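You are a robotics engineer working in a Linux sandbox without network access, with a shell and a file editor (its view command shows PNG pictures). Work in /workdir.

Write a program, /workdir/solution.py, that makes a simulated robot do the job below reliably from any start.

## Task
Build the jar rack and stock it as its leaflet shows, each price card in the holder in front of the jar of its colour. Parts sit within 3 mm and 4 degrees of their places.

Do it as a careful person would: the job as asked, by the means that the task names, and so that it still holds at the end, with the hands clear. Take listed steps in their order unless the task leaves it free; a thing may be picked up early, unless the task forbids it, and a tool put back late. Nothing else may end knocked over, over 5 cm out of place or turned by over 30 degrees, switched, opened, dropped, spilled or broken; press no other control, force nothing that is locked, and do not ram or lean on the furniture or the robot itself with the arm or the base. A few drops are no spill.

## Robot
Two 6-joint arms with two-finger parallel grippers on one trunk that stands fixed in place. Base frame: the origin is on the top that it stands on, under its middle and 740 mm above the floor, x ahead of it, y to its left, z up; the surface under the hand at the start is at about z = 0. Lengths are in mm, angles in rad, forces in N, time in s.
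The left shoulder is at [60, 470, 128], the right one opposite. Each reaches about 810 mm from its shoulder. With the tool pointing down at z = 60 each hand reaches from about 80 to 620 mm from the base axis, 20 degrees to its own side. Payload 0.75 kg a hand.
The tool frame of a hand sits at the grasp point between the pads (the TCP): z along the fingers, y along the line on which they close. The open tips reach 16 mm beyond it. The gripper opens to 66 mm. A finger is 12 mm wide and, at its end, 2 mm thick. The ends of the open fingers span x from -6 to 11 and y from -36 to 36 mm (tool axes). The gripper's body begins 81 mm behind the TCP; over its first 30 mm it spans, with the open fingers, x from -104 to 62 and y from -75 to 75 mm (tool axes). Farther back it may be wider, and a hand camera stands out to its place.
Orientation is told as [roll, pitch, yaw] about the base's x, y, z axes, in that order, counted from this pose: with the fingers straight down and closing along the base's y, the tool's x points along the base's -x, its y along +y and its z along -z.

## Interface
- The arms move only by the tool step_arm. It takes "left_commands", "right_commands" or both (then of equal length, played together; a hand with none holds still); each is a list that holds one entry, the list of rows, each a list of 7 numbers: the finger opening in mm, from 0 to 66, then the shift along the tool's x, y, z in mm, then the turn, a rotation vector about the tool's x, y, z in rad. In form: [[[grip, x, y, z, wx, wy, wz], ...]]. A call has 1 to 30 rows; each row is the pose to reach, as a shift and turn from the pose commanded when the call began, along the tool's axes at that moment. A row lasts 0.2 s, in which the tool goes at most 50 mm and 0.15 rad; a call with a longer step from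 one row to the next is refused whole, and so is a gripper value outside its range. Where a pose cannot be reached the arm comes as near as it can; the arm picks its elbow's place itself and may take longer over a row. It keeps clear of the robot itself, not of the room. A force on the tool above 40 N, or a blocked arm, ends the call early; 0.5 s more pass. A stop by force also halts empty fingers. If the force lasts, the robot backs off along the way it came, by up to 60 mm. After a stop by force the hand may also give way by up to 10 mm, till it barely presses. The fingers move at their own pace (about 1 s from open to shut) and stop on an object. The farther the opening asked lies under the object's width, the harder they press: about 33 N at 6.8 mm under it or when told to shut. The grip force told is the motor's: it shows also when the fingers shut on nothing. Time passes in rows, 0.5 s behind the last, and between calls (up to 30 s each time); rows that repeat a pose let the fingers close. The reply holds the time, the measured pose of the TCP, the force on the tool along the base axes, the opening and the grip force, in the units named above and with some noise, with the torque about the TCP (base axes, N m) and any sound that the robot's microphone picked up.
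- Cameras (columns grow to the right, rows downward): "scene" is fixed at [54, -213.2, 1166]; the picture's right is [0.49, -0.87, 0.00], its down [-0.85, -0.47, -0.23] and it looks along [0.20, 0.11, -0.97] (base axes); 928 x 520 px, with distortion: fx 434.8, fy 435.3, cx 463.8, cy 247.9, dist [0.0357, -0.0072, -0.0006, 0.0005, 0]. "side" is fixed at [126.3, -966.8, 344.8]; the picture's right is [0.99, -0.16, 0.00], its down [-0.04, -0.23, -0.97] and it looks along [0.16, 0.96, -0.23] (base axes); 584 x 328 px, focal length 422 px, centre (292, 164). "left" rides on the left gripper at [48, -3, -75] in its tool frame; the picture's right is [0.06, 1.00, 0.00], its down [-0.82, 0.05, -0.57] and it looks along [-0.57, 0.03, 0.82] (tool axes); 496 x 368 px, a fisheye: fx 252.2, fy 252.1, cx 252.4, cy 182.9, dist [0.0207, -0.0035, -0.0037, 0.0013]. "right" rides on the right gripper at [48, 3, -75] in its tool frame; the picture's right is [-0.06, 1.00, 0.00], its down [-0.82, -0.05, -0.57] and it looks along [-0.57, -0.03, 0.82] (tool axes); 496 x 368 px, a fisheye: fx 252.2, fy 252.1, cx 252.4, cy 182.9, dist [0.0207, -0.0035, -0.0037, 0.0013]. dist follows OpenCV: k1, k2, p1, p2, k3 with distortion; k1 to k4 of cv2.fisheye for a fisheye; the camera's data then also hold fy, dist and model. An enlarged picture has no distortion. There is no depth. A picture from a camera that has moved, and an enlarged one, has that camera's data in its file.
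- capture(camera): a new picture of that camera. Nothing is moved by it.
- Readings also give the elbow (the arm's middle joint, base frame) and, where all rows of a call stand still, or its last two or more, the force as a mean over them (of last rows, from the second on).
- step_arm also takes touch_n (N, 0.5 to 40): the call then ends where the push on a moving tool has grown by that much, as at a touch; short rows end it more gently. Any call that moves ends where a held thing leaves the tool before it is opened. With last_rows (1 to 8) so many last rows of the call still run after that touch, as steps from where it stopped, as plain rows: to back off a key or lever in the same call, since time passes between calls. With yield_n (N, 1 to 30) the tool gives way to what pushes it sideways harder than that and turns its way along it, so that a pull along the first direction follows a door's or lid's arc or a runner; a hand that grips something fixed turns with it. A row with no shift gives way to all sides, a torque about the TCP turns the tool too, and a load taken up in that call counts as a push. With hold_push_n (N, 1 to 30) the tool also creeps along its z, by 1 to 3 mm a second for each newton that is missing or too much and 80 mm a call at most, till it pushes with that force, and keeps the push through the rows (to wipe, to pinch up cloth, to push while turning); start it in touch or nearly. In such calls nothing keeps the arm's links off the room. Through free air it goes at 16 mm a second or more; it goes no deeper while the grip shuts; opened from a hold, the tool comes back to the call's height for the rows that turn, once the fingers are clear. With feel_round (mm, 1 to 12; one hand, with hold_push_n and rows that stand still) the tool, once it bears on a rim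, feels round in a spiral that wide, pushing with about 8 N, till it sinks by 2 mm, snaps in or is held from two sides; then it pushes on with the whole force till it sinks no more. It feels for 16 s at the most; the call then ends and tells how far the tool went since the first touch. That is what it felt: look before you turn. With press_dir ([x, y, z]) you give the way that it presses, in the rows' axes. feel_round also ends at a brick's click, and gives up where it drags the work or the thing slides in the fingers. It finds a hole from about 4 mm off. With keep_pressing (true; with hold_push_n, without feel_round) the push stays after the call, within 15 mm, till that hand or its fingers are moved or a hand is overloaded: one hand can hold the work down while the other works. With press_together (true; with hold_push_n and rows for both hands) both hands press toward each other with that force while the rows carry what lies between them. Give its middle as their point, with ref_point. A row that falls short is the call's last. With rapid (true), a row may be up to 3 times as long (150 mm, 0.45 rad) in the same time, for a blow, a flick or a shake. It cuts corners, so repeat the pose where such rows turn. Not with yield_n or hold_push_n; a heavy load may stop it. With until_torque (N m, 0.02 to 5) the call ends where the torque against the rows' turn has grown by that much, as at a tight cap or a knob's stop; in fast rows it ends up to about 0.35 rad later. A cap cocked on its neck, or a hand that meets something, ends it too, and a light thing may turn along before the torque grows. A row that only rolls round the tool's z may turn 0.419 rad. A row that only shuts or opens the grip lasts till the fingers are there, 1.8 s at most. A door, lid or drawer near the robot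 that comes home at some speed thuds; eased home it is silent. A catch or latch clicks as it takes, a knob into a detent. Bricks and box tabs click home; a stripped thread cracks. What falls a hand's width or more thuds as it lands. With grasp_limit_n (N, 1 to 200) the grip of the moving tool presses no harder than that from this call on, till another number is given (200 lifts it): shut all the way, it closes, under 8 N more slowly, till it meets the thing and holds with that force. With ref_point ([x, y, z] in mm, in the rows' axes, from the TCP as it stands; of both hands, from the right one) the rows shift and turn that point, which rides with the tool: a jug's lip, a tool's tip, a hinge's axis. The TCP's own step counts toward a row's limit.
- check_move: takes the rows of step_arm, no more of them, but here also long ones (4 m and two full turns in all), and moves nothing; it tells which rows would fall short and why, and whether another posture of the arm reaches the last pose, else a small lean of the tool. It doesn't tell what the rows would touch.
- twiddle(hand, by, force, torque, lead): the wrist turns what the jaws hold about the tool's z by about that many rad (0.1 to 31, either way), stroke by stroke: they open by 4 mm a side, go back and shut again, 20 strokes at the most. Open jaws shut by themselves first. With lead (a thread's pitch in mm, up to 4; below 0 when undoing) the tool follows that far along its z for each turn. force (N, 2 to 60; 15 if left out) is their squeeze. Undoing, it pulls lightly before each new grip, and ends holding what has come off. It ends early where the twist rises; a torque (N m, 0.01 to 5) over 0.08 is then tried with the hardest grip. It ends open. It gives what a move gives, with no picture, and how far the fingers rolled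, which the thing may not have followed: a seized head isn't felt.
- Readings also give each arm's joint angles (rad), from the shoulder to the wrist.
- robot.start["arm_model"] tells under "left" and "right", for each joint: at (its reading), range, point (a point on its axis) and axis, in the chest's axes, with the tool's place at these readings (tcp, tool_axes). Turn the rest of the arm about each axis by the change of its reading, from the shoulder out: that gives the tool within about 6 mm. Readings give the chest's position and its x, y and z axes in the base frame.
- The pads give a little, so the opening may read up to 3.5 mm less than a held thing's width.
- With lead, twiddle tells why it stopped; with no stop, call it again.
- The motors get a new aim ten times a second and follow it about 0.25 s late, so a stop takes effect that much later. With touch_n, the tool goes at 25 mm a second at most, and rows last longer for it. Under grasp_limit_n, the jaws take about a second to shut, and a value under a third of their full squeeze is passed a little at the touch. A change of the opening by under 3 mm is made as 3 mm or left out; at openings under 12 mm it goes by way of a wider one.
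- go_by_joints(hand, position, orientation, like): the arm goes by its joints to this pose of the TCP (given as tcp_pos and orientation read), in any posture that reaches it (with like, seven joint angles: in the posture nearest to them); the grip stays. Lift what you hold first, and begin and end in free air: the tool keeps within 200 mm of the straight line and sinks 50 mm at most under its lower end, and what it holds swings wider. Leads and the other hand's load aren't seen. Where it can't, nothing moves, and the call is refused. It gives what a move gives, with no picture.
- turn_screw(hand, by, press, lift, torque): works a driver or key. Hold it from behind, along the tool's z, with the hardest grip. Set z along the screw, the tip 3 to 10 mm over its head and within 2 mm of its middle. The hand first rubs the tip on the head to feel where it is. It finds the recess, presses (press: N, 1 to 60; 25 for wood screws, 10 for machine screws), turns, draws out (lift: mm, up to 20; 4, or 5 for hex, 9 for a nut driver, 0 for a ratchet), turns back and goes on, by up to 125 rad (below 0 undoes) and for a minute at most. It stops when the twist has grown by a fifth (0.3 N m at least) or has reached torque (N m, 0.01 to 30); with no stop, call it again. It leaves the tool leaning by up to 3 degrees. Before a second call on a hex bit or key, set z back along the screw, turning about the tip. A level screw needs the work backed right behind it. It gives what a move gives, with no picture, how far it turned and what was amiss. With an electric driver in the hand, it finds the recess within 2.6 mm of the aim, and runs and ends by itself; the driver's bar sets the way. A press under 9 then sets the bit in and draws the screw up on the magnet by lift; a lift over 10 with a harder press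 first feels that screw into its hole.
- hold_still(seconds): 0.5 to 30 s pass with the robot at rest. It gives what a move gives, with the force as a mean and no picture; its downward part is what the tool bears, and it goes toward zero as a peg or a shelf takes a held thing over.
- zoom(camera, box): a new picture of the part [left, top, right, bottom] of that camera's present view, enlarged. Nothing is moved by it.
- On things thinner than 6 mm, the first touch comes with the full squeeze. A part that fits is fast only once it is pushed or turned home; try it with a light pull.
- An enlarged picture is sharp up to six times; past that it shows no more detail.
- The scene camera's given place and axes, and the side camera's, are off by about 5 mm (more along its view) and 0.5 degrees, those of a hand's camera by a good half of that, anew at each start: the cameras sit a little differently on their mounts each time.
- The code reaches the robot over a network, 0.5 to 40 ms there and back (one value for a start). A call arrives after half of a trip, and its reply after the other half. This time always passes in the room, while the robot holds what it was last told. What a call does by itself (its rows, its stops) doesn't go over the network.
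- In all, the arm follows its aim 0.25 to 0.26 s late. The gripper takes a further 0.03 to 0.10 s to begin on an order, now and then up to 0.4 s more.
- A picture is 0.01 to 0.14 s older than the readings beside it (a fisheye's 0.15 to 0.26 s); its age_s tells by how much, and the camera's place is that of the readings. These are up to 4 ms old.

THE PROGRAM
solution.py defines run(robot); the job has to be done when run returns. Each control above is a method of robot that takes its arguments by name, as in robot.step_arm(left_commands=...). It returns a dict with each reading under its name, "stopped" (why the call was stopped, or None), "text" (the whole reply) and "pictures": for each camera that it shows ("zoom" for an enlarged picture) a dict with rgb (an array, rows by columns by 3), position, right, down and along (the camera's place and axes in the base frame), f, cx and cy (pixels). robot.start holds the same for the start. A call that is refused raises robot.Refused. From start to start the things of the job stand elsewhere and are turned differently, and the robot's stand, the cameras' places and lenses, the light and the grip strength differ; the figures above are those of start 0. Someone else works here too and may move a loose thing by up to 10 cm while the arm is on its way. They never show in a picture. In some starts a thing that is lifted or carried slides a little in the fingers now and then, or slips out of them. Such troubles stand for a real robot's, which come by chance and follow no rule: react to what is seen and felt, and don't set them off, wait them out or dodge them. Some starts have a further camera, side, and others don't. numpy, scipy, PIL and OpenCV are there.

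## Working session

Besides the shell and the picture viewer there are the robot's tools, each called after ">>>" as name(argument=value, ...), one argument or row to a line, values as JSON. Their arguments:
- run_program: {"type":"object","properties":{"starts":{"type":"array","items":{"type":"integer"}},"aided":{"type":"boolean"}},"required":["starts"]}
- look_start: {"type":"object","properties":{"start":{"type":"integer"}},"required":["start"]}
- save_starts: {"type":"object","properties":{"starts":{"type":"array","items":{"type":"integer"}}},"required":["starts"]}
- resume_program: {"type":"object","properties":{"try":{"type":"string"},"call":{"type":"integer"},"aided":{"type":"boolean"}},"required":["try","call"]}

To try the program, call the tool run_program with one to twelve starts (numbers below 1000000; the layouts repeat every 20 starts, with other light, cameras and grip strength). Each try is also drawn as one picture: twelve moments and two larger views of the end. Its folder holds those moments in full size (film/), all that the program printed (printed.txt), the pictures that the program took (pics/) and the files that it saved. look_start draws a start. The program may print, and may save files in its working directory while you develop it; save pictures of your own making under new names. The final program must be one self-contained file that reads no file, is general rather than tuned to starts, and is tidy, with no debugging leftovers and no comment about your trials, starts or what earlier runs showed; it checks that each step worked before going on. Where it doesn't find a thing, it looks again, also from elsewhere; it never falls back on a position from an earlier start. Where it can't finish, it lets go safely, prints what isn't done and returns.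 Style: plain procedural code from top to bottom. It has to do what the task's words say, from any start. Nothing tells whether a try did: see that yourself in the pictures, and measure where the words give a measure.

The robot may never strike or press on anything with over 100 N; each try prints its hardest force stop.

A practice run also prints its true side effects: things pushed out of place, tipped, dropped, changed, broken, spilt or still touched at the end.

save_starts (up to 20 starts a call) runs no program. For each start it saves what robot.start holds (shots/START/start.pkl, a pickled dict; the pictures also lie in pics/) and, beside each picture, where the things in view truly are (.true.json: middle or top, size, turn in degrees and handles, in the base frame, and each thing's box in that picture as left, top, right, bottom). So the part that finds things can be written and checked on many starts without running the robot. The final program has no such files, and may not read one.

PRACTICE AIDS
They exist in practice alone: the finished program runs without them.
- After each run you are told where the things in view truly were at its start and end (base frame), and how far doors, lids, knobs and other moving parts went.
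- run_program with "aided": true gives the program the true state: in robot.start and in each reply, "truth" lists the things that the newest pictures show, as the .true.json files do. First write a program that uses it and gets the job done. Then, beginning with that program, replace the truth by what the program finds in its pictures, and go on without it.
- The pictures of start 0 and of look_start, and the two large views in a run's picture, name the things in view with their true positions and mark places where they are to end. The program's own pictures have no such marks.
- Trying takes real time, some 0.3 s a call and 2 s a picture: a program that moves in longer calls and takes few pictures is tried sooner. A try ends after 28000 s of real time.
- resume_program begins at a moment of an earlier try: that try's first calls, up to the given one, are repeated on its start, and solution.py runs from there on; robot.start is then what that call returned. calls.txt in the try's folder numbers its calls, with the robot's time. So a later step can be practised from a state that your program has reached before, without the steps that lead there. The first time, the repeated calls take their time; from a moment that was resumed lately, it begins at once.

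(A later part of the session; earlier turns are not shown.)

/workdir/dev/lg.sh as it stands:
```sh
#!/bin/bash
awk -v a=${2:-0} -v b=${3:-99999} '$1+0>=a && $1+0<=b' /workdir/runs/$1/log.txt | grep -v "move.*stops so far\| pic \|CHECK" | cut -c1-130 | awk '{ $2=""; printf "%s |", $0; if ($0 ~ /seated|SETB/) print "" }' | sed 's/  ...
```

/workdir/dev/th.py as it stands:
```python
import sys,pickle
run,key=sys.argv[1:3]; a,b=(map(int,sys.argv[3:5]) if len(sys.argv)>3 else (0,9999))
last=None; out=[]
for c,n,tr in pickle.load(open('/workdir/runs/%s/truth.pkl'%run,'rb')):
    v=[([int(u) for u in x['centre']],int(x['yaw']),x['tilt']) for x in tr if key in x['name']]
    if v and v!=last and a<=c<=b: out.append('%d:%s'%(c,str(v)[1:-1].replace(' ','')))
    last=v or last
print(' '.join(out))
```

View /workdir/pics/a.png

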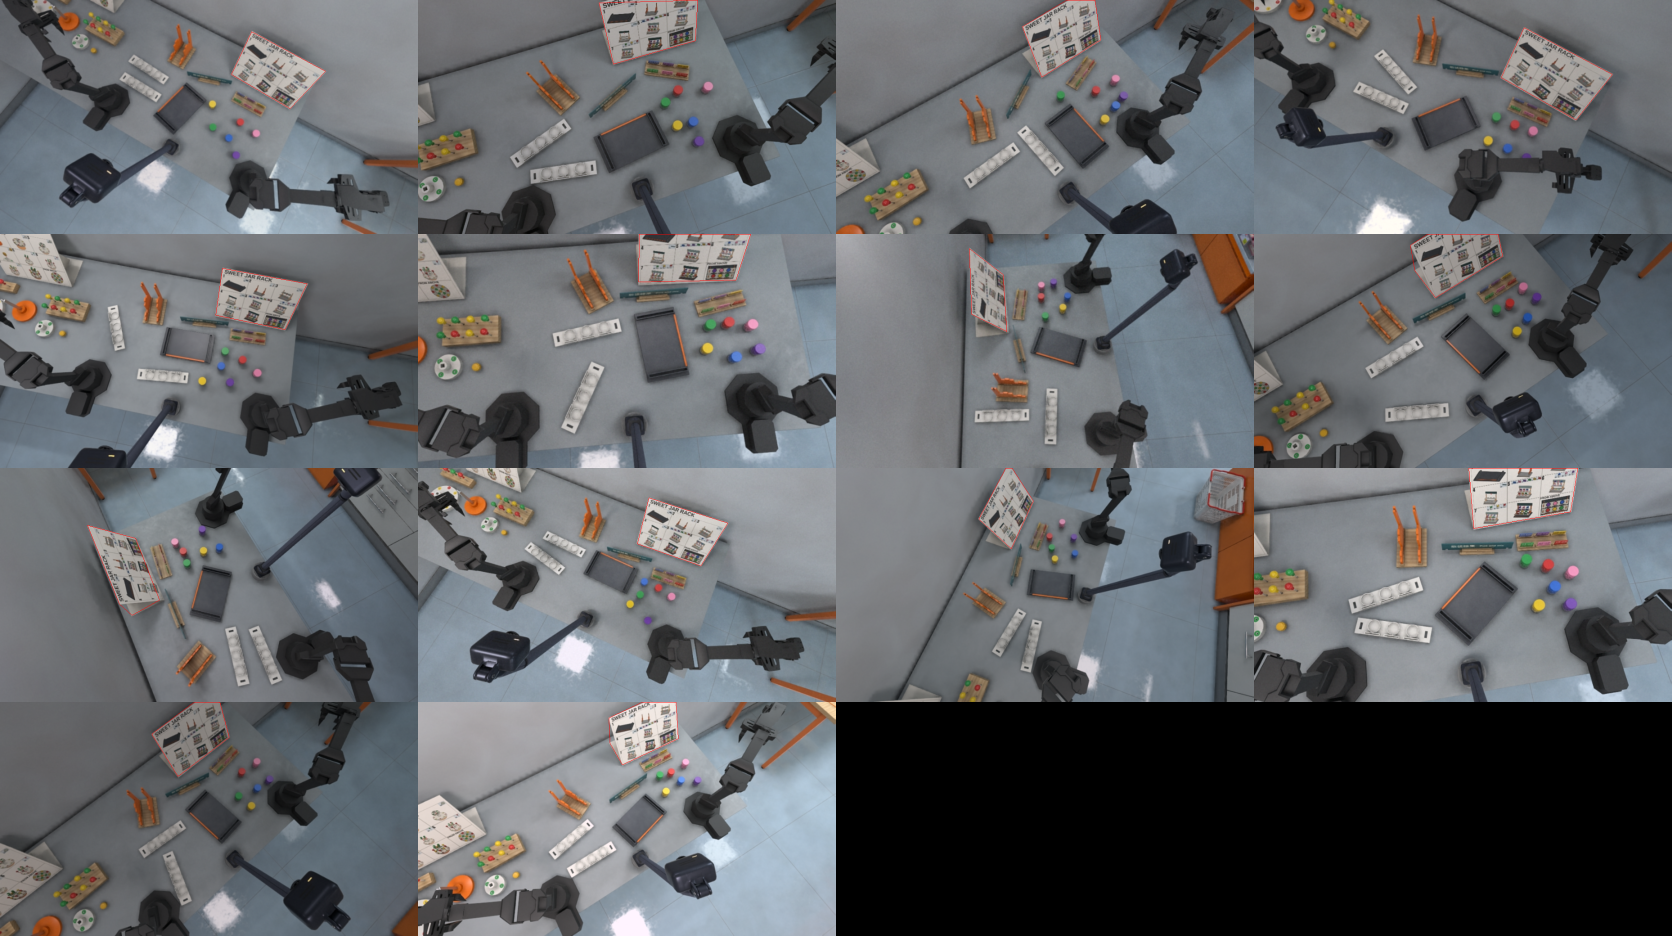

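```bash
cd /workdir; dev/lg.sh 024_start3 105 350 | grep -v "^$" | sed 's/find [a-z]* [a-z0-9]* \([0-9./]*\) [^|]*/F \1 /g' | cut -c1-1500 | grep -i "setb\|slipped" ; python3 dev/th.py 024_start3 "shelf" 275 312 | cut -c1-700; echo; dev/lg.sh 024_start2 940 1045 | sed 's/find [a-z]* [a-z0-9]* \([0-9./]*\) [^|]*/F \1 /g' | cut -c1-700;  python3 dev/th.py 024_start2 "green sweet" 945 1045 | cut -c1-1200
```

```text
106 i[0.9, 120.8] [0.8 0.6 0.6] |108 at grip panel 1 [ 0.1 0.1 -0.1] [ 0.3 -0.2 -0.7] |109 gap 7.0 |112 F 0.82/78 |116 F 0.79/70 |118 i[0.8, 65.2] [0.4 0.6 0.4] |121 F 0.85/75 |127 i[0.9, 225.8] [0.3 0.2 0.2] |132 hover 16.4 [-0.4 0.4] |133 sink 13.3 [0.1 0.9] |134 sink 13.1 [0.3 0.9] |135 sink r12.7 [0.7 1.3] |141 hover 20.7 [-0.6 1.8] |142 sink 10.2 [0.4 2.9] |143 sink 5.0 [0.3 3.4] |144 sink 4.2 [0.4 3.2] |145 sink r3.1 [0.5 1.8] |146 SETBACK the panel 1 does not go into its place deliver |
263 plan shelf 2 7.56 left [ 0. 0. 19.] |268 i[0.9, 357.2] [0.6 0.5 0.5] |271 i[0.9, 325.4] [0.5 0.4 0.5] |274 at grip shelf 2 [-0.1 -0. 0.2] [ 0.4 0.6 -0.3] |275 gap 57.2 |278 F 0.76/197 |282 move left 29 stopped in row 6 (left hand): the held thing left the tool; the commanded pose is now the measured one [ |286 F 0.19/121 |286 SETBACK the shelf 2 has slipped out of the fingers set_down |
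275:([230,-113,57],-169,0),([399,187,9],-91,0) 276:([230,-113,57],-169,0),([398,188,26],-91,1) 277:([230,-113,57],-169,0),([399,188,63],-91,0) 279:([230,-113,57],-169,0),([401,187,66],-91,0) 280:([230,-113,57],-169,0),([401,187,67],-91,0) 281:([230,-113,57],-169,0),([401,187,68],-91,0) 282:([230,-113,57],-169,0),([406,185,9],-95,0) 303:([230,-113,57],-169,0),([405,185,9],-95,0) 304:([230,-113,57],-169,0),([405,186,25],-95,0) 305:([230,-113,57],-169,0),([405,185,62],-95,0) 307:([230,-113,57],-169,0),([326,88,105],133,0) 308:([230,-113,57],-169,0),([221,13,62],0,0) 312:([230,-113,57],-169,0),([223,31,26],0,0)

943 i[0.9, 79.6] [0.6 0.4 0.4] |946 i[0.8, 70.0] [0.6 0.4 0.4] |949 at grip green jar [ 0. 0. -0.4] [-0.8 0. 0.5] |950 gap 39.6 |953 F 0.82/65 |956 F 0.73/62 |956 SLID 4 39.60 [-5.9 0.2 45.9] [ -0.9 -12.5 -0.5] [ 3.7 -1.2 -4.4] |958 i[0.8, 57.0] [2.1 2.2 0.6] |960 F 0.86/62 |962 i[0.8, 56.8] [2.1 2.1 0.5] |966 hover 9.6 [-0.4 0.1] |967 sink 0.3 [1.2 0.2] |977 i[0.6, 169.8] [0.2 0.4 0.2] |977 seated green card 0.56 169.80 [-4.1 -0.2 -0. ] [-0.4 0.1 0.4] |
977 plan green card 1.99 left [ 4.3 0. 39.6] |983 i[0.8, 86.4] [0.6 0.5 0.4] |987 i[0.8, 80.4] [0.6 0.5 0.4] |990 at grip green card [-3.2 0.3 -2.7] [-0.1 -2.8 -0.1] |991 gap 0.4 |997 i[0.8, 110.2] [0.3 0.4 0.2] |997 seated green card 0.82 110.20 [ 0.2 -0.7 -0.1] [-0. 0.1 0.3] |
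997 plan green jar 0.81 left [-1.3 -2.3 42.5] |1002 i[0.8, 67.0] [0.6 0.3 0.5] |1004 i[0.8, 65.0] [0.6 0.3 0.5] |1006 at grip green jar [-0.1 0.1 -0. ] [-0.1 0.3 0.1] |1007 gap 39.6 |1010 F 0.90/50 |1010 SETBACK the green jar has slipped out of the fingers lift |
1011 move left 25 stopped in row 1 (left hand): the held thing left the tool; the commanded pose is now the measured one [ |1011 SETBACK the left hand was stopped on its way steer |
1018 plan green jar 0.82 left [-0.7 2.6 42.5] |1023 i[0.8, 88.0] [0.9 0.8 0.7] |1026 i[0.8, 84.0] [0.8 0.7 0.6] |1028 at grip green jar [-0.2 0.3 0.1] [ 0.4 -0.4 0. ] |1029 gap 39.4 |1032 F 0.84/62 |1035 F 0.66/62 |1035 SLID 7 39.40 [-30.8 -0.1 30.9] [ 0.8 16. 0.4] [-5. 1. -6.4] |1040 i[0.8, 90.6] [0.4 0.5 0.3] |1042 F 0.78/58 |1044 i[0.8, 84.0] [0.4 0.5 0.2] |
950:([191,43,86],34,0) 951:([192,43,105],33,0) 952:([192,43,166],33,0) 954:([188,200,167],-113,18) 955:([192,260,93],-163,0) 959:([193,261,41],-163,2) 963:([194,262,41],-163,1) 965:([194,261,41],-163,1) 967:([193,262,31],-163,1) 969:([192,262,30],-163,0) 1008:([192,262,49],-163,0) 1009:([182,258,35],-169,7) 1011:([185,262,30],-167,0) 1029:([184,263,30],-167,0) 1030:([184,262,49],-167,1) 1031:([184,263,109],-167,0) 1033:([184,125,147],-24,28) 1034:([191,44,148],45,5) 1037:([191,45,146],45,6) 1041:([194,44,98],45,0) 1043:([194,44,97],45,0) 1045:([192,43,94],45,0)
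```

```bash
cd /workdir; L(){ dev/lg.sh $1 $2 $3 | sed 's/find [a-z]* [a-z0-9]* \([0-9./]*\) [^|]*/F \1 /g' | cut -c1-900; }; L 024_start10 296 345; python3 dev/th.py 024_start10 "purple price" 300 436 | cut -c1-900; echo; L 024_start8 556 625; python3 dev/th.py 024_start8 "purple sweet" 560 660 | cut -c1-900
```

```text
297 plan purple card 2.82 right [ 0. 0. 41.] |302 i[0.7, 52.2] [0.7 0.5 0.6] |305 i[0.8, 42.4] [0.7 0.4 0.5] |307 at grip purple card [ 0.3 -0.1 -0.1] [-0.3 -0.6 0.1] |308 gap 0.3 |311 F 0.74/12 |314 F 0.68/13 |315 i[0.4, 20.0] [1. 0.3 1.1] |317 F 0.51/13 |321 i[0.5, 110.0] [0.3 0.3 0.1] |326 hover 13.3 [-0.1 1. ] |327 sink 9.3 [ 1.9 -0.1] |328 sink 8.6 [ 2.4 -0.2] |329 sink r9.0 [ 1.8 -0.2] |335 hover 15.0 [ 1. -0.4] |336 sink 8.4 [ 0.9 -0. ] |337 sink 8.3 [ 0.9 -0. ] |338 sink r8.4 [ 1.2 -0.4] |343 hover 12.9 [ 0.2 -0.8] |344 sink 8.2 [ 1.7 -0.9] |345 sink 8.3 [ 1.8 -1. ] |
308:([485,-304,25],-118,1) 309:([488,-303,43],-118,1) 310:([485,-304,81],-118,1) 312:([323,-136,162],25,1) 313:([218,-99,156],96,1) 316:([218,-99,143],96,0) 319:([218,-100,141],96,0) 322:([218,-100,140],96,0) 323:([218,-98,140],96,0) 324:([218,-99,140],96,0) 326:([216,-99,140],96,1) 327:([217,-98,136],96,2) 328:([217,-97,135],96,3) 329:([217,-98,136],96,3) 330:([218,-97,141],96,3) 331:([217,-102,139],96,4) 332:([218,-99,141],96,3) 333:([217,-101,139],96,4) 334:([218,-99,142],96,3) 336:([218,-99,135],96,4) 339:([218,-99,140],96,4) 340:([219,-99,139],96,4) 341:([220,-100,139],96,5) 342:([218,-99,139],96,4) 343:([218,-99,140],96,4) 344:([218,-98,135],96,4) 346:([218,-100,135],96,4) 347:([217,-102,141],96,4) 348:([214,-100,140],96,4) 349:([217,-100,141],96,4) 350:([217,-99,141],96,4) 351:([217,-99,140],96,4) 353:([217,-97,135],96,5) 355:([217,-98,135],96,5) 356:([217,-98,140],96,6) 357:([218

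559 i[0.8, 50.6] [0.6 0.3 0.5] |562 i[0.7, 48.8] [0.6 0.3 0.4] |564 at grip purple jar [ 0.1 -0.1 0. ] [-0.7 0.1 0.4] |565 gap 39.8 |568 F 0.67/28 |571 F 0.75/35 |573 i[0.8, 41.8] [0.4 0.7 0.3] |575 F 0.69/31 |575 SLID 7 39.80 [-24.4 0.8 51.9] [-0. -0.8 -0.2] [ 0.7 -0.3 -7.5] |577 i[0.6, 41.0] [0.8 2.5 1. ] |579 move right 22 None ['right hand out of reach, approached as far as the arm can: row 21 (row 21: joint 5 at its end (1 |583 hover 10.1 [37.5 7.2] |584 sink 9.2 [36. 6.3] |590 hover 7.0 [38.4 6.1] |591 sink 6.1 [35.1 4.2] |597 hover 4.8 [38.3 3.5] |598 sink 4.1 [35.3 1.2] |599 sink r3.4 [31.1 -1. ] |605 hover 3.4 [38.4 3.3] |606 sink 2.8 [35.6 1.1] |613 i[0.4, 27.6] [0.6 1.1 0.3] |613 seated purple jar 0.39 27.60 [ 0.7 0. -0. ] [-0.6 0.1 -1.8] |
613 SETBACK the purple jar is not to be seen in its place sits |
619 SETBACK the right hand was stopped on its way steer |
624 F 0.03/27 |625 F 0.06/29 |
566:([182,-350,49],129,0) 567:([182,-352,109],128,0) 569:([298,-5,216],-174,4) 570:([300,-12,204],-175,1) 574:([297,-13,150],-175,1) 578:([292,-26,148],-174,20) 579:([287,-47,150],-176,12) 580:([286,-53,151],-178,10) 581:([283,-53,151],-178,9) 582:([283,-54,151],-179,9) 583:([284,-56,151],-179,7) 584:([284,-54,151],-179,5) 585:([286,-50,151],-177,4) 586:([284,-50,150],-177,2) 587:([283,-52,150],-178,2) 588:([283,-53,150],-178,3) 589:([283,-54,150],-178,4) 591:([283,-51,150],-177,3) 592:([284,-46,150],-177,3) 593:([280,-47,149],-177,5) 594:([281,-51,149],-177,8) 596:([280,-52,149],-178,9) 597:([280,-52,149],-177,9) 598:([280,-48,149],-177,8) 599:([281,-44,148],-177,6) 600:([280,-40,148],-176,7) 601:([281,-45,149],-177,3) 602:([281,-49,149],-177,5) 603:([280,-51,149],-178,7) 604:([281,-52,149],-178,9) 605:([280,-51,149],-178,9) 606:([280,-48,149],-178,7) 607:([281,-44,150],-177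,9) 608:([27
```

```bash
cd /workdir; wc -l src/*.py; cat src/a_core.py
```

```text
  355 src/a_core.py
  322 src/b_see.py
  261 src/c_plan.py
  141 src/d_move.py
  223 src/e_look.py
  366 src/f_job.py
  101 src/z_dev.py
 1769 total
"""Builds the sweet jar rack and stocks it, in the order of its leaflet.

One Kalman filter holds the places of the parts, of the cameras and the arms' errors. It is fed
by fitting the parts' edges to pictures. Moves are planned against the same model of the table.
Lengths are in mm, angles in rad. A part's origin is the middle of its foot; its front is -y.
"""
import itertools

import cv2
import numpy as np
from scipy.spatial.distance import cdist
from scipy.spatial.transform import Rotation

SIDE = {'left': -1, 'right': 1}
OTHER = {'left': 'right', 'right': 'left'}
UP = np.array([0., 0., 1.])
DEG = np.pi / 180
RANDOM = np.random.default_rng(0)


class Setback(Exception):
    """A step did not work; the parts are looked for again and the step is tried anew."""


# ---------------------------------------------------------------- geometry

def turn(vector):
    return cv2.Rodrigues(np.array(vector, float))[0]


def turn_of(R):
    return Rotation.from_matrix(R[..., :3, :3]).as_rotvec()


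def pose(p=(0, 0, 0), R=np.eye(3)):
    T = np.eye(4)
    T[:3, :3], T[:3, 3] = R, p
    return T


def flat(x, y, z=0, yaw=0):
    return pose((x, y, z), turn(UP * yaw))


def shifted(T, shift):
    T = T.copy()
    T[..., :3, 3] += shift
    return T


def nudge(d, pivot=np.zeros(3)):
    """The pose change of a turn d[:3] about the pivot and a shift d[3:]."""
    R = turn(d[:3])
    return pose(pivot - R @ pivot + d[3:], R)


def apply(T, points):
    return points @ np.swapaxes(T[..., :3, :3], -1, -2) + T[..., None, :3, 3]


def twist(R, p):
    """Maps a small turn and shift at p, along the axes R, to a turn and shift at the origin."""
    return np.block([[R, np.zeros((3, 3))], [np.cross(p, R.T).T, R]])


def spin(axis, angles, offset=(0, 0, 0)):
    T = np.tile(pose(offset), (len(angles), 1, 1))
    i, j = (axis + 1) % 3, (axis + 2) % 3
    T[:, i, i] = T[:, j, j] = np.cos(angles)
    T[:, j, i], T[:, i, j] = np.sin(angles), -np.sin(angles)
    return T


inv, norm = np.linalg.inv, np.linalg.norm


# ---------------------------------------------------------------- the parts

COLOURS = {'orange': (225, 105, 25), 'teal': (56, 98, 103), 'wood': (186, 160, 124),
           'red': (205, 45, 50), 'yellow': (240, 205, 40), 'green': (45, 165, 80),
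           'blue': (45, 105, 215), 'purple': (115, 60, 180), 'pink': (240, 140, 195)}
GREYS = {'white': 3, 'table': 2, 'dark': 1, 'glass': 0}
MATERIALS = list(COLOURS) + list(GREYS)
ROWS = {'shelf 2': ('purple', 'pink', 'blue'), 'shelf 1': ('red', 'yellow', 'green')}
SWEETS = ROWS['shelf 2'] + ROWS['shelf 1']
SOCKET_X, BASE_TOP, SHELF_TOP, PITCH, RING_Y, HOLDER_Y = 122.1, 14.1, 7.2, 72, 5.1, -24.6
STEPS = {'shelf 1': (-43.6, 33.8), 'shelf 2': (20.4, 87.8)}


def prism(outline, axis, low, high, material):
    """A convex piece: its planes, and its edges with the normals of the faces that meet there."""
    A, B = (np.insert(np.array(outline, float), axis, level, 1) for level in sorted((low, high)))
    A1, B1, n, along = np.roll(A, -1, 0), np.roll(B, -1, 0), len(A), np.eye(3)[axis]
    sides = np.cross(A1 - A, along)
    sides *= (np.sign((sides * (A - A.mean(0))).sum(1)) / norm(sides, axis=1))[:, None]
    normals = np.vstack([sides, -along, along])
    return dict(normal=normals, offset=(normals * np.vstack([A, A[0], B[0]])).sum(1),
                start=np.vstack([A, B, A]), end=np.vstack([A1, B1, B]), face1=np.vstack([sides] * 3),
                face2=np.vstack([[-along] * n, [along] * n, np.roll(sides, 1, 0)]),
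                low=A.min(0)[None], high=B.max(0)[None], material=[MATERIALS.index(material)])


def box(x0, x1, y0, y1, z0, z1, material):
    return prism([(x0, y0), (x1, y0), (x1, y1), (x0, y1)], 2, z0, z1, material)


def disc(x, y, radius, z0, z1, material):
    a = np.arange(24) * np.pi / 12
    return prism(np.c_[x + radius * np.cos(a), y + radius * np.sin(a)], 2, z0, z1, material)


def socket(x, y, half_x, half_y, wall, funnel, z0, z1, material):
    return [prism([(c + s * h, z0), (c + s * (h + wall), z0), (c + s * (h + wall), z1),
                   (c + s * (h + funnel), z1), (c + s * h, z1 - 1.5 * funnel)],
                  axis, c2 - h2 - wall, c2 + h2 + wall, material)
            for s in (-1, 1) for axis, c, h, c2, h2 in ((1, x, half_x, y, half_y), (0, y, half_y, x, half_x))]


def tab(y0, y1, z0, z1, bevel):
    outline = [(y0, z0), (y1, z0), (y1, z1 - bevel), (y1 - bevel, z1), (y0 + bevel, z1), (y0, z1 - bevel)]
    return prism(outline, 0, -4, 4, 'orange')


def shape(pieces):
    """Joins convex pieces, and sets sample points along their edges every 1.5 mm."""
    S = {key: np.concatenate([p[key] for p in pieces]) for key in pieces[0]}
    planes = np.array([len(p['offset']) for p in pieces])
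    length = norm(S['end'] - S['start'], axis=1)
    counts = np.maximum(1, (length / 1.5).astype(int))
    edge = np.repeat(np.arange(len(counts)), counts)
    part = np.concatenate([(np.arange(c) + 0.5) / c for c in counts])
    span = (S['end'] - S['start'])[edge]
    S.update(first=np.cumsum(planes) - planes, piece=np.repeat(np.arange(len(pieces)), planes),
             point=S['start'][edge] + span * part[:, None], tangent=span / length[edge, None],
             face1=S['face1'][edge], face2=S['face2'][edge], inset=np.minimum(part, 1 - part) * length[edge],
             paint=np.repeat(S['material'], 3 * (planes - 2))[edge], rank=np.arange(len(edge)) * 0.618034 % 1,
             edge=edge, bounds=np.array([S['low'].min(0), S['high'].max(0)]))
    hull, gaps = [], norm(S['point'], axis=1) + 100
    while gaps.max() > 13:
        hull.append(S['point'][gaps.argmax()])
        gaps = np.minimum(gaps, norm(S['point'] - hull[-1], axis=1))
    S['hull'] = np.array(hull)
    return S


def make_shapes():
    base = [box(-145, 145, -85.4, 85.4, 0, BASE_TOP, 'dark'), box(-110, 110, -82.6, -76, BASE_TOP, 17, 'orange')]
    panel = [box(-4, 4, -75, 75, 0, 33.8, 'orange'), box(-4, 4, -11.4, 75, 33.8, 87.8, 'orange'),
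             box(-4, 4, 52.8, 75, 87.8, 164.8, 'orange'), tab(52.8, 61.2, 164.8, 187, 2.5), tab(66.5, 75, 164.8, 187, 2.5)]
    panel += [tab(y - 12, y + 12, z, z + 14, 3) for y, z in STEPS.values()]
    shelf = [box(-117.2, 117.2, -29, 29, 0, SHELF_TOP, 'white')]
    sign = [box(-140, 140, -1.9, 1.9, 9.6, 55, 'teal'), box(-117.3, 117.3, -1.9, 1.9, 0, 9.6, 'teal')]
    panel_stand = [box(-59.8, 59.8, -82.7, 82.7, 0, 10, 'wood')]
    for s in (-1, 1):
        base += socket(s * SOCKET_X, 0, 4.1, 75.1, 4.3, 1.6, BASE_TOP, 30, 'dark')
        shelf += [box(s * 126.8, s * 140, -29, 29, 0, SHELF_TOP, 'white')]
        shelf += [box(s * 117.2, s * 126.8, t * 12.8, t * 29, 0, SHELF_TOP, 'white') for t in (-1, 1)]
        sign += [box(s * 126.7, s * 140, -1.9, 1.9, 0, 9.6, 'teal')]
        panel_stand += socket(s * 35, 0, 4.5, 75.5, 3.8, 1.5, 10, 26.2, 'wood')
    card_stand = [box(-102.3, 102.3, -35.3, 35.3, 0, 8, 'wood')]
    for s in (-1, 0, 1):
        shelf += [disc(s * PITCH, RING_Y, 24.1, SHELF_TOP, 13.5, 'white')]
        shelf += socket(s * PITCH, HOLDER_Y, 25.5, 1.2, 3.1, 0.9, SHELF_TOP, 17.5, 'white')
        card_stand += [box(s * 68 - 29.3, s * 68 + 29.3, y - 5.2, y + 5.2, 8, 17.4, 'wood') for y in (-22.3, 22.3)]
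    pieces = {'base': base, 'panel': panel, 'shelf': shelf, 'sign': sign, 'panel stand': panel_stand,
              'sign stand': [box(-70, 70, -21.9, 21.9, 0, 8, 'wood'), box(-60, 60, -13.3, 13.3, 8, 22.5, 'wood')],
              'card stand': card_stand}
    for colour in SWEETS:
        pieces[colour + ' jar'] = [disc(0, 0, 20.3, 47.4, 60, colour), disc(0, 0, 20, 0, 47.4, 'glass')]
        pieces[colour + ' card'] = [box(-24.9, 24.9, -0.8, 0.8, 0, 34, colour)]
    shapes = {name: shape(p) for name, p in pieces.items()}
    for name in ('panel', 'shelf'):
        shapes[name + ' 1'] = shapes[name + ' 2'] = shapes.pop(name)
    return shapes


SHAPES = make_shapes()


def kind(name):
    return name if 'stand' in name else next(k for k in ('base', 'panel', 'shelf', 'sign', 'card', 'jar') if k in name)


def make_seats():
    """The parts in the leaflet's order, each with what it rests on and its pose there."""
    seats = {'panel 2': ('base', flat(-SOCKET_X, 0, BASE_TOP)), 'panel 1': ('base', flat(SOCKET_X, 0, BASE_TOP))}
    seats.update({shelf: ('base', flat(0, y, BASE_TOP + z)) for shelf, (y, z) in STEPS.items()})
    seats['sign'] = ('base', flat(0, 63.85, BASE_TOP + 155.2))
    for (what, y), shelf, i in itertools.product(((' card', HOLDER_Y), (' jar', RING_Y)), ROWS, range(3)):
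        seats[ROWS[shelf][i] + what] = (shelf, flat((i - 1) * PITCH, y, SHELF_TOP))
    return seats


SEATS = make_seats()

# Per kind of part: its width in the fingers, the opening for taking it, the heights over its seat at
# which it can catch, where it is brought first (seen from the seat), how far it is lifted when taken,
# and the height over its seat to which the soft arm is aimed last.
WIDTH = {'panel': 8, 'shelf': 58, 'sign': 4, 'card': 1.6, 'jar': 40.6}
OPENING = {'panel': 26, 'shelf': 66, 'sign': 24, 'card': 15, 'jar': 56}
RIMS = {'panel': (16,), 'shelf': (14,), 'sign': (31.7, 9.6), 'card': (10.3,), 'jar': (6.3,)}
ENTRY = {'panel': (0, 0, 50), 'shelf': (0, -20, 50), 'sign': (0, 0, 62), 'card': (0, 0, 30), 'jar': (0, 0, 62)}
LIFT = {'panel': 55, 'shelf': 55, 'sign': 50, 'card': 55, 'jar': 80}
LAST_AIM = {'panel': -5, 'shelf': -5, 'sign': -5, 'card': 4.5, 'jar': -2}


# ---------------------------------------------------------------- the filter's state

ARM_ERRORS = {'foot': [0.015] * 3 + [3] * 3, 'joints': [0.015, 0.02, 0.025, 0.05, 0.05, 0.05],
              'tool': [0.004] * 3 + [0.6] * 3, 'play': [0.004] * 3 + [0.8] * 3, 'camera': [0.008] * 3 + [3] * 3}
BLOCKS = ['scene'] + [hand + ' ' + error for hand in SIDE for error in ARM_ERRORS] + list(SHAPES)
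AT = {name: slice(6 * i, 6 * i + 6) for i, name in enumerate(BLOCKS)}
STATE = np.zeros(6 * len(BLOCKS))
COVARIANCE = np.eye(len(STATE))
THINGS = {}  # name -> its parent (None, a hand or a thing), its pose there, and the pivot of its errors
ARMS = {}  # hand -> its readings, its last command and its camera's data


def reset(block, sigma):
    at = AT[block]
    STATE[at] = COVARIANCE[at] = COVARIANCE[:, at] = 0
    COVARIANCE[at, at] = np.diag(np.square(sigma))


def loosen(block, sigma):
    COVARIANCE[AT[block], AT[block]] += np.diag(np.square(sigma))


def relax(block, sigma, kept):
    """Lets an error fade to the kept share, and be replaced by a new one."""
    at = AT[block]
    STATE[at] *= kept
    COVARIANCE[at] *= kept
    COVARIANCE[:, at] *= kept
    loosen(block, np.array(sigma) * np.sqrt(1 - kept ** 2))


def put(name, parent, local, sigma):
    THINGS[name] = dict(parent=parent, local=local, sigma=sigma, pivot=np.zeros(3) if parent in SIDE else local[:3, 3])
    reset(name, sigma)


def held_by(hand):
    return next((name for name, thing in THINGS.items() if thing['parent'] == hand), None)


def locate(name):
    """The pose of a thing or a hand, and how it moves with the filter's state."""
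    J = np.zeros((6, len(STATE)))
    if name is None:
        return np.eye(4), J
    if name in SIDE:
        frames = links(name, ARMS[name]['q'])[0]
        T = frames[5]
        J[:, AT[name + ' foot']] = twist(np.eye(3), shoulder(name))
        J[:, AT[name + ' tool']] = J[:, AT[name + ' play']] = twist(T[:3, :3], T[:3, 3])
        for i, (F, axis) in enumerate(zip(frames, AXES)):
            J[:, AT[name + ' joints'].start + i] = twist(F[:3, :3], F[:3, 3])[:, axis] * (SIDE[name] if axis == 2 else 1)
        return T, J
    thing = THINGS[name]
    T, J = locate(thing['parent'])
    J[:, AT[name]] = twist(T[:3, :3], apply(T, thing['pivot'][None])[0])
    return T @ nudge(STATE[AT[name]], thing['pivot']) @ thing['local'], J


def where(name):
    if name in THINGS:
        thing = THINGS[name]
        return where(thing['parent']) @ nudge(STATE[AT[name]], thing['pivot']) @ thing['local']
    return locate(name)[0]


# ---------------------------------------------------------------- the arms

AXES = (2, 1, 1, 2, 1, 2)
UPPER_ARM, ELBOW_BEND, FOREARM, WRIST = 305.94, 0.1974, 300., 199.8
LOW = np.array([-2.2, -1.7, 0.4, -2.9, 0.25, -2.9])
HIGH = np.array([2.2, 1.19, 2.95, 2.9, 2.1, 2.9])
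HAND_DOWN = np.diag([-1., 1., -1.])


def shoulder(hand):
    return np.array([60., -470. * SIDE[hand], 128.])


def chain(hand, Q):
    """The six link frames for each row of joint angles, as the motors tell them."""
    elbow = UPPER_ARM * np.array([np.sin(ELBOW_BEND), 0, np.cos(ELBOW_BEND)])
    frames = [np.eye(4)]
    for q, axis, offset in zip(np.atleast_2d(Q).T, AXES, (shoulder(hand), 0, elbow, UP * FOREARM, 0, UP * WRIST)):
        frames.append(frames[-1] @ spin(axis, q * (SIDE[hand] if axis == 2 else 1), offset))
    return np.stack(frames[1:], 1)


def unchain(hand, poses):
    """The joint angles for poses of the hand, as the motors tell them."""
    T, s = np.reshape(poses, (-1, 4, 4)), SIDE[hand]
    w = T[:, :3, 3] - T[:, :3, 2] * WRIST - shoulder(hand)
    heading = np.arctan2(w[:, 1], w[:, 0])
    bend = np.arccos(np.clip(((w * w).sum(1) - UPPER_ARM ** 2 - FOREARM ** 2) / (2 * UPPER_ARM * FOREARM), -1, 1))
    lift = np.arctan2(norm(w[:, :2], axis=1), w[:, 2]) - np.arctan2(np.sin(bend), UPPER_ARM / FOREARM + np.cos(bend))
    M = np.swapaxes(spin(2, heading) @ spin(1, lift + bend), 1, 2) @ T
    return np.c_[s * heading, lift - ELBOW_BEND, bend + ELBOW_BEND, s * np.arctan2(M[:, 1, 2], M[:, 0, 2]),
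                 np.arccos(M[:, 2, 2].clip(-1, 1)), s * np.arctan2(M[:, 2, 1], -M[:, 2, 0])]


def arm_errors(hand):
    foot, joints, tool, play = (STATE[AT[hand + ' ' + error]] for error in ('foot', 'joints', 'tool', 'play'))
    return nudge(foot, shoulder(hand)), joints, nudge(tool + play)


def links(hand, Q):
    """The link frames as they truly lie."""
    foot, joints, tool = arm_errors(hand)
    frames = foot @ chain(hand, Q + joints)
    frames[:, 5] = frames[:, 5] @ tool
    return frames


def solve(hand, poses):
    """Joint readings that bring the hand truly to each pose, and whether they are within reach."""
    foot, joints, tool = arm_errors(hand)
    Q = unchain(hand, inv(foot) @ np.reshape(poses, (-1, 4, 4)) @ inv(tool))
    return Q - joints, ((Q - joints > LOW) & (Q - joints < HIGH)).all(1) & (Q[:, 2] > LOW[2])


def balls(xs, ys, zs, radius):
    return [(x, y, z, radius) for x in xs for y in ys for z in zs]


FINGER = np.array(balls((-3, 2, 7), [1.2], [14], 2) + balls((-4, 1, 6), [2], [7], 3) + balls((-5, 0, 6), [4], [-1], 4.5)
                  + balls((-7, 6), [7], [-11], 7) + balls((-9, 6), [10], [-22], 10) + balls((-11, 7), [13], [-35], 12)
                  + balls((-15, 0, 14), [14], (-50, -66), 13))
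PALM = np.array(balls((-18, 15), np.arange(-70, 71, 10), [-77], 5) + balls((-8, 6), np.arange(-60, 61, 20), [-88], 15)
                + balls((32, 47), (-6, 6), [-90], 16) + balls([-9], [0], [-120], 32)
                + balls((-52, -72, -92), [0], [-118], 26) + balls([0], [0], (-160, -200), 42))
UPPER_BALLS = np.array(balls([0], [0], (70, 140, 210), 48) + balls([15], [0], [290], 62))
FOREARM_BALLS = np.array(balls([0], [0], [0], 55) + balls([0], [0], np.arange(60, 271, 35), 36))


def hand_balls(gap):
    finger = FINGER + [0, gap / 2, 0, 0]
    return np.vstack([finger, finger * [1, -1, 1, 1], PALM])


def arm_balls(frames, gap, load=np.zeros((0, 3))):
    """Middles and radii of the balls that stand for an arm: upper arm, forearm, hand, load."""
    groups = ((1, UPPER_BALLS), (2, FOREARM_BALLS), (5, hand_balls(gap)), (5, np.c_[load, np.zeros(len(load))]))
    return (np.concatenate([apply(frames[:, link], b[:, :3]) for link, b in groups], 1),
            np.concatenate([b[:, 3] for _, b in groups]))


def present_balls(hand):
    middles, radii = arm_balls(links(hand, ARMS[hand]['q']), ARMS[hand]['gap'])
    return middles[0], radii
```

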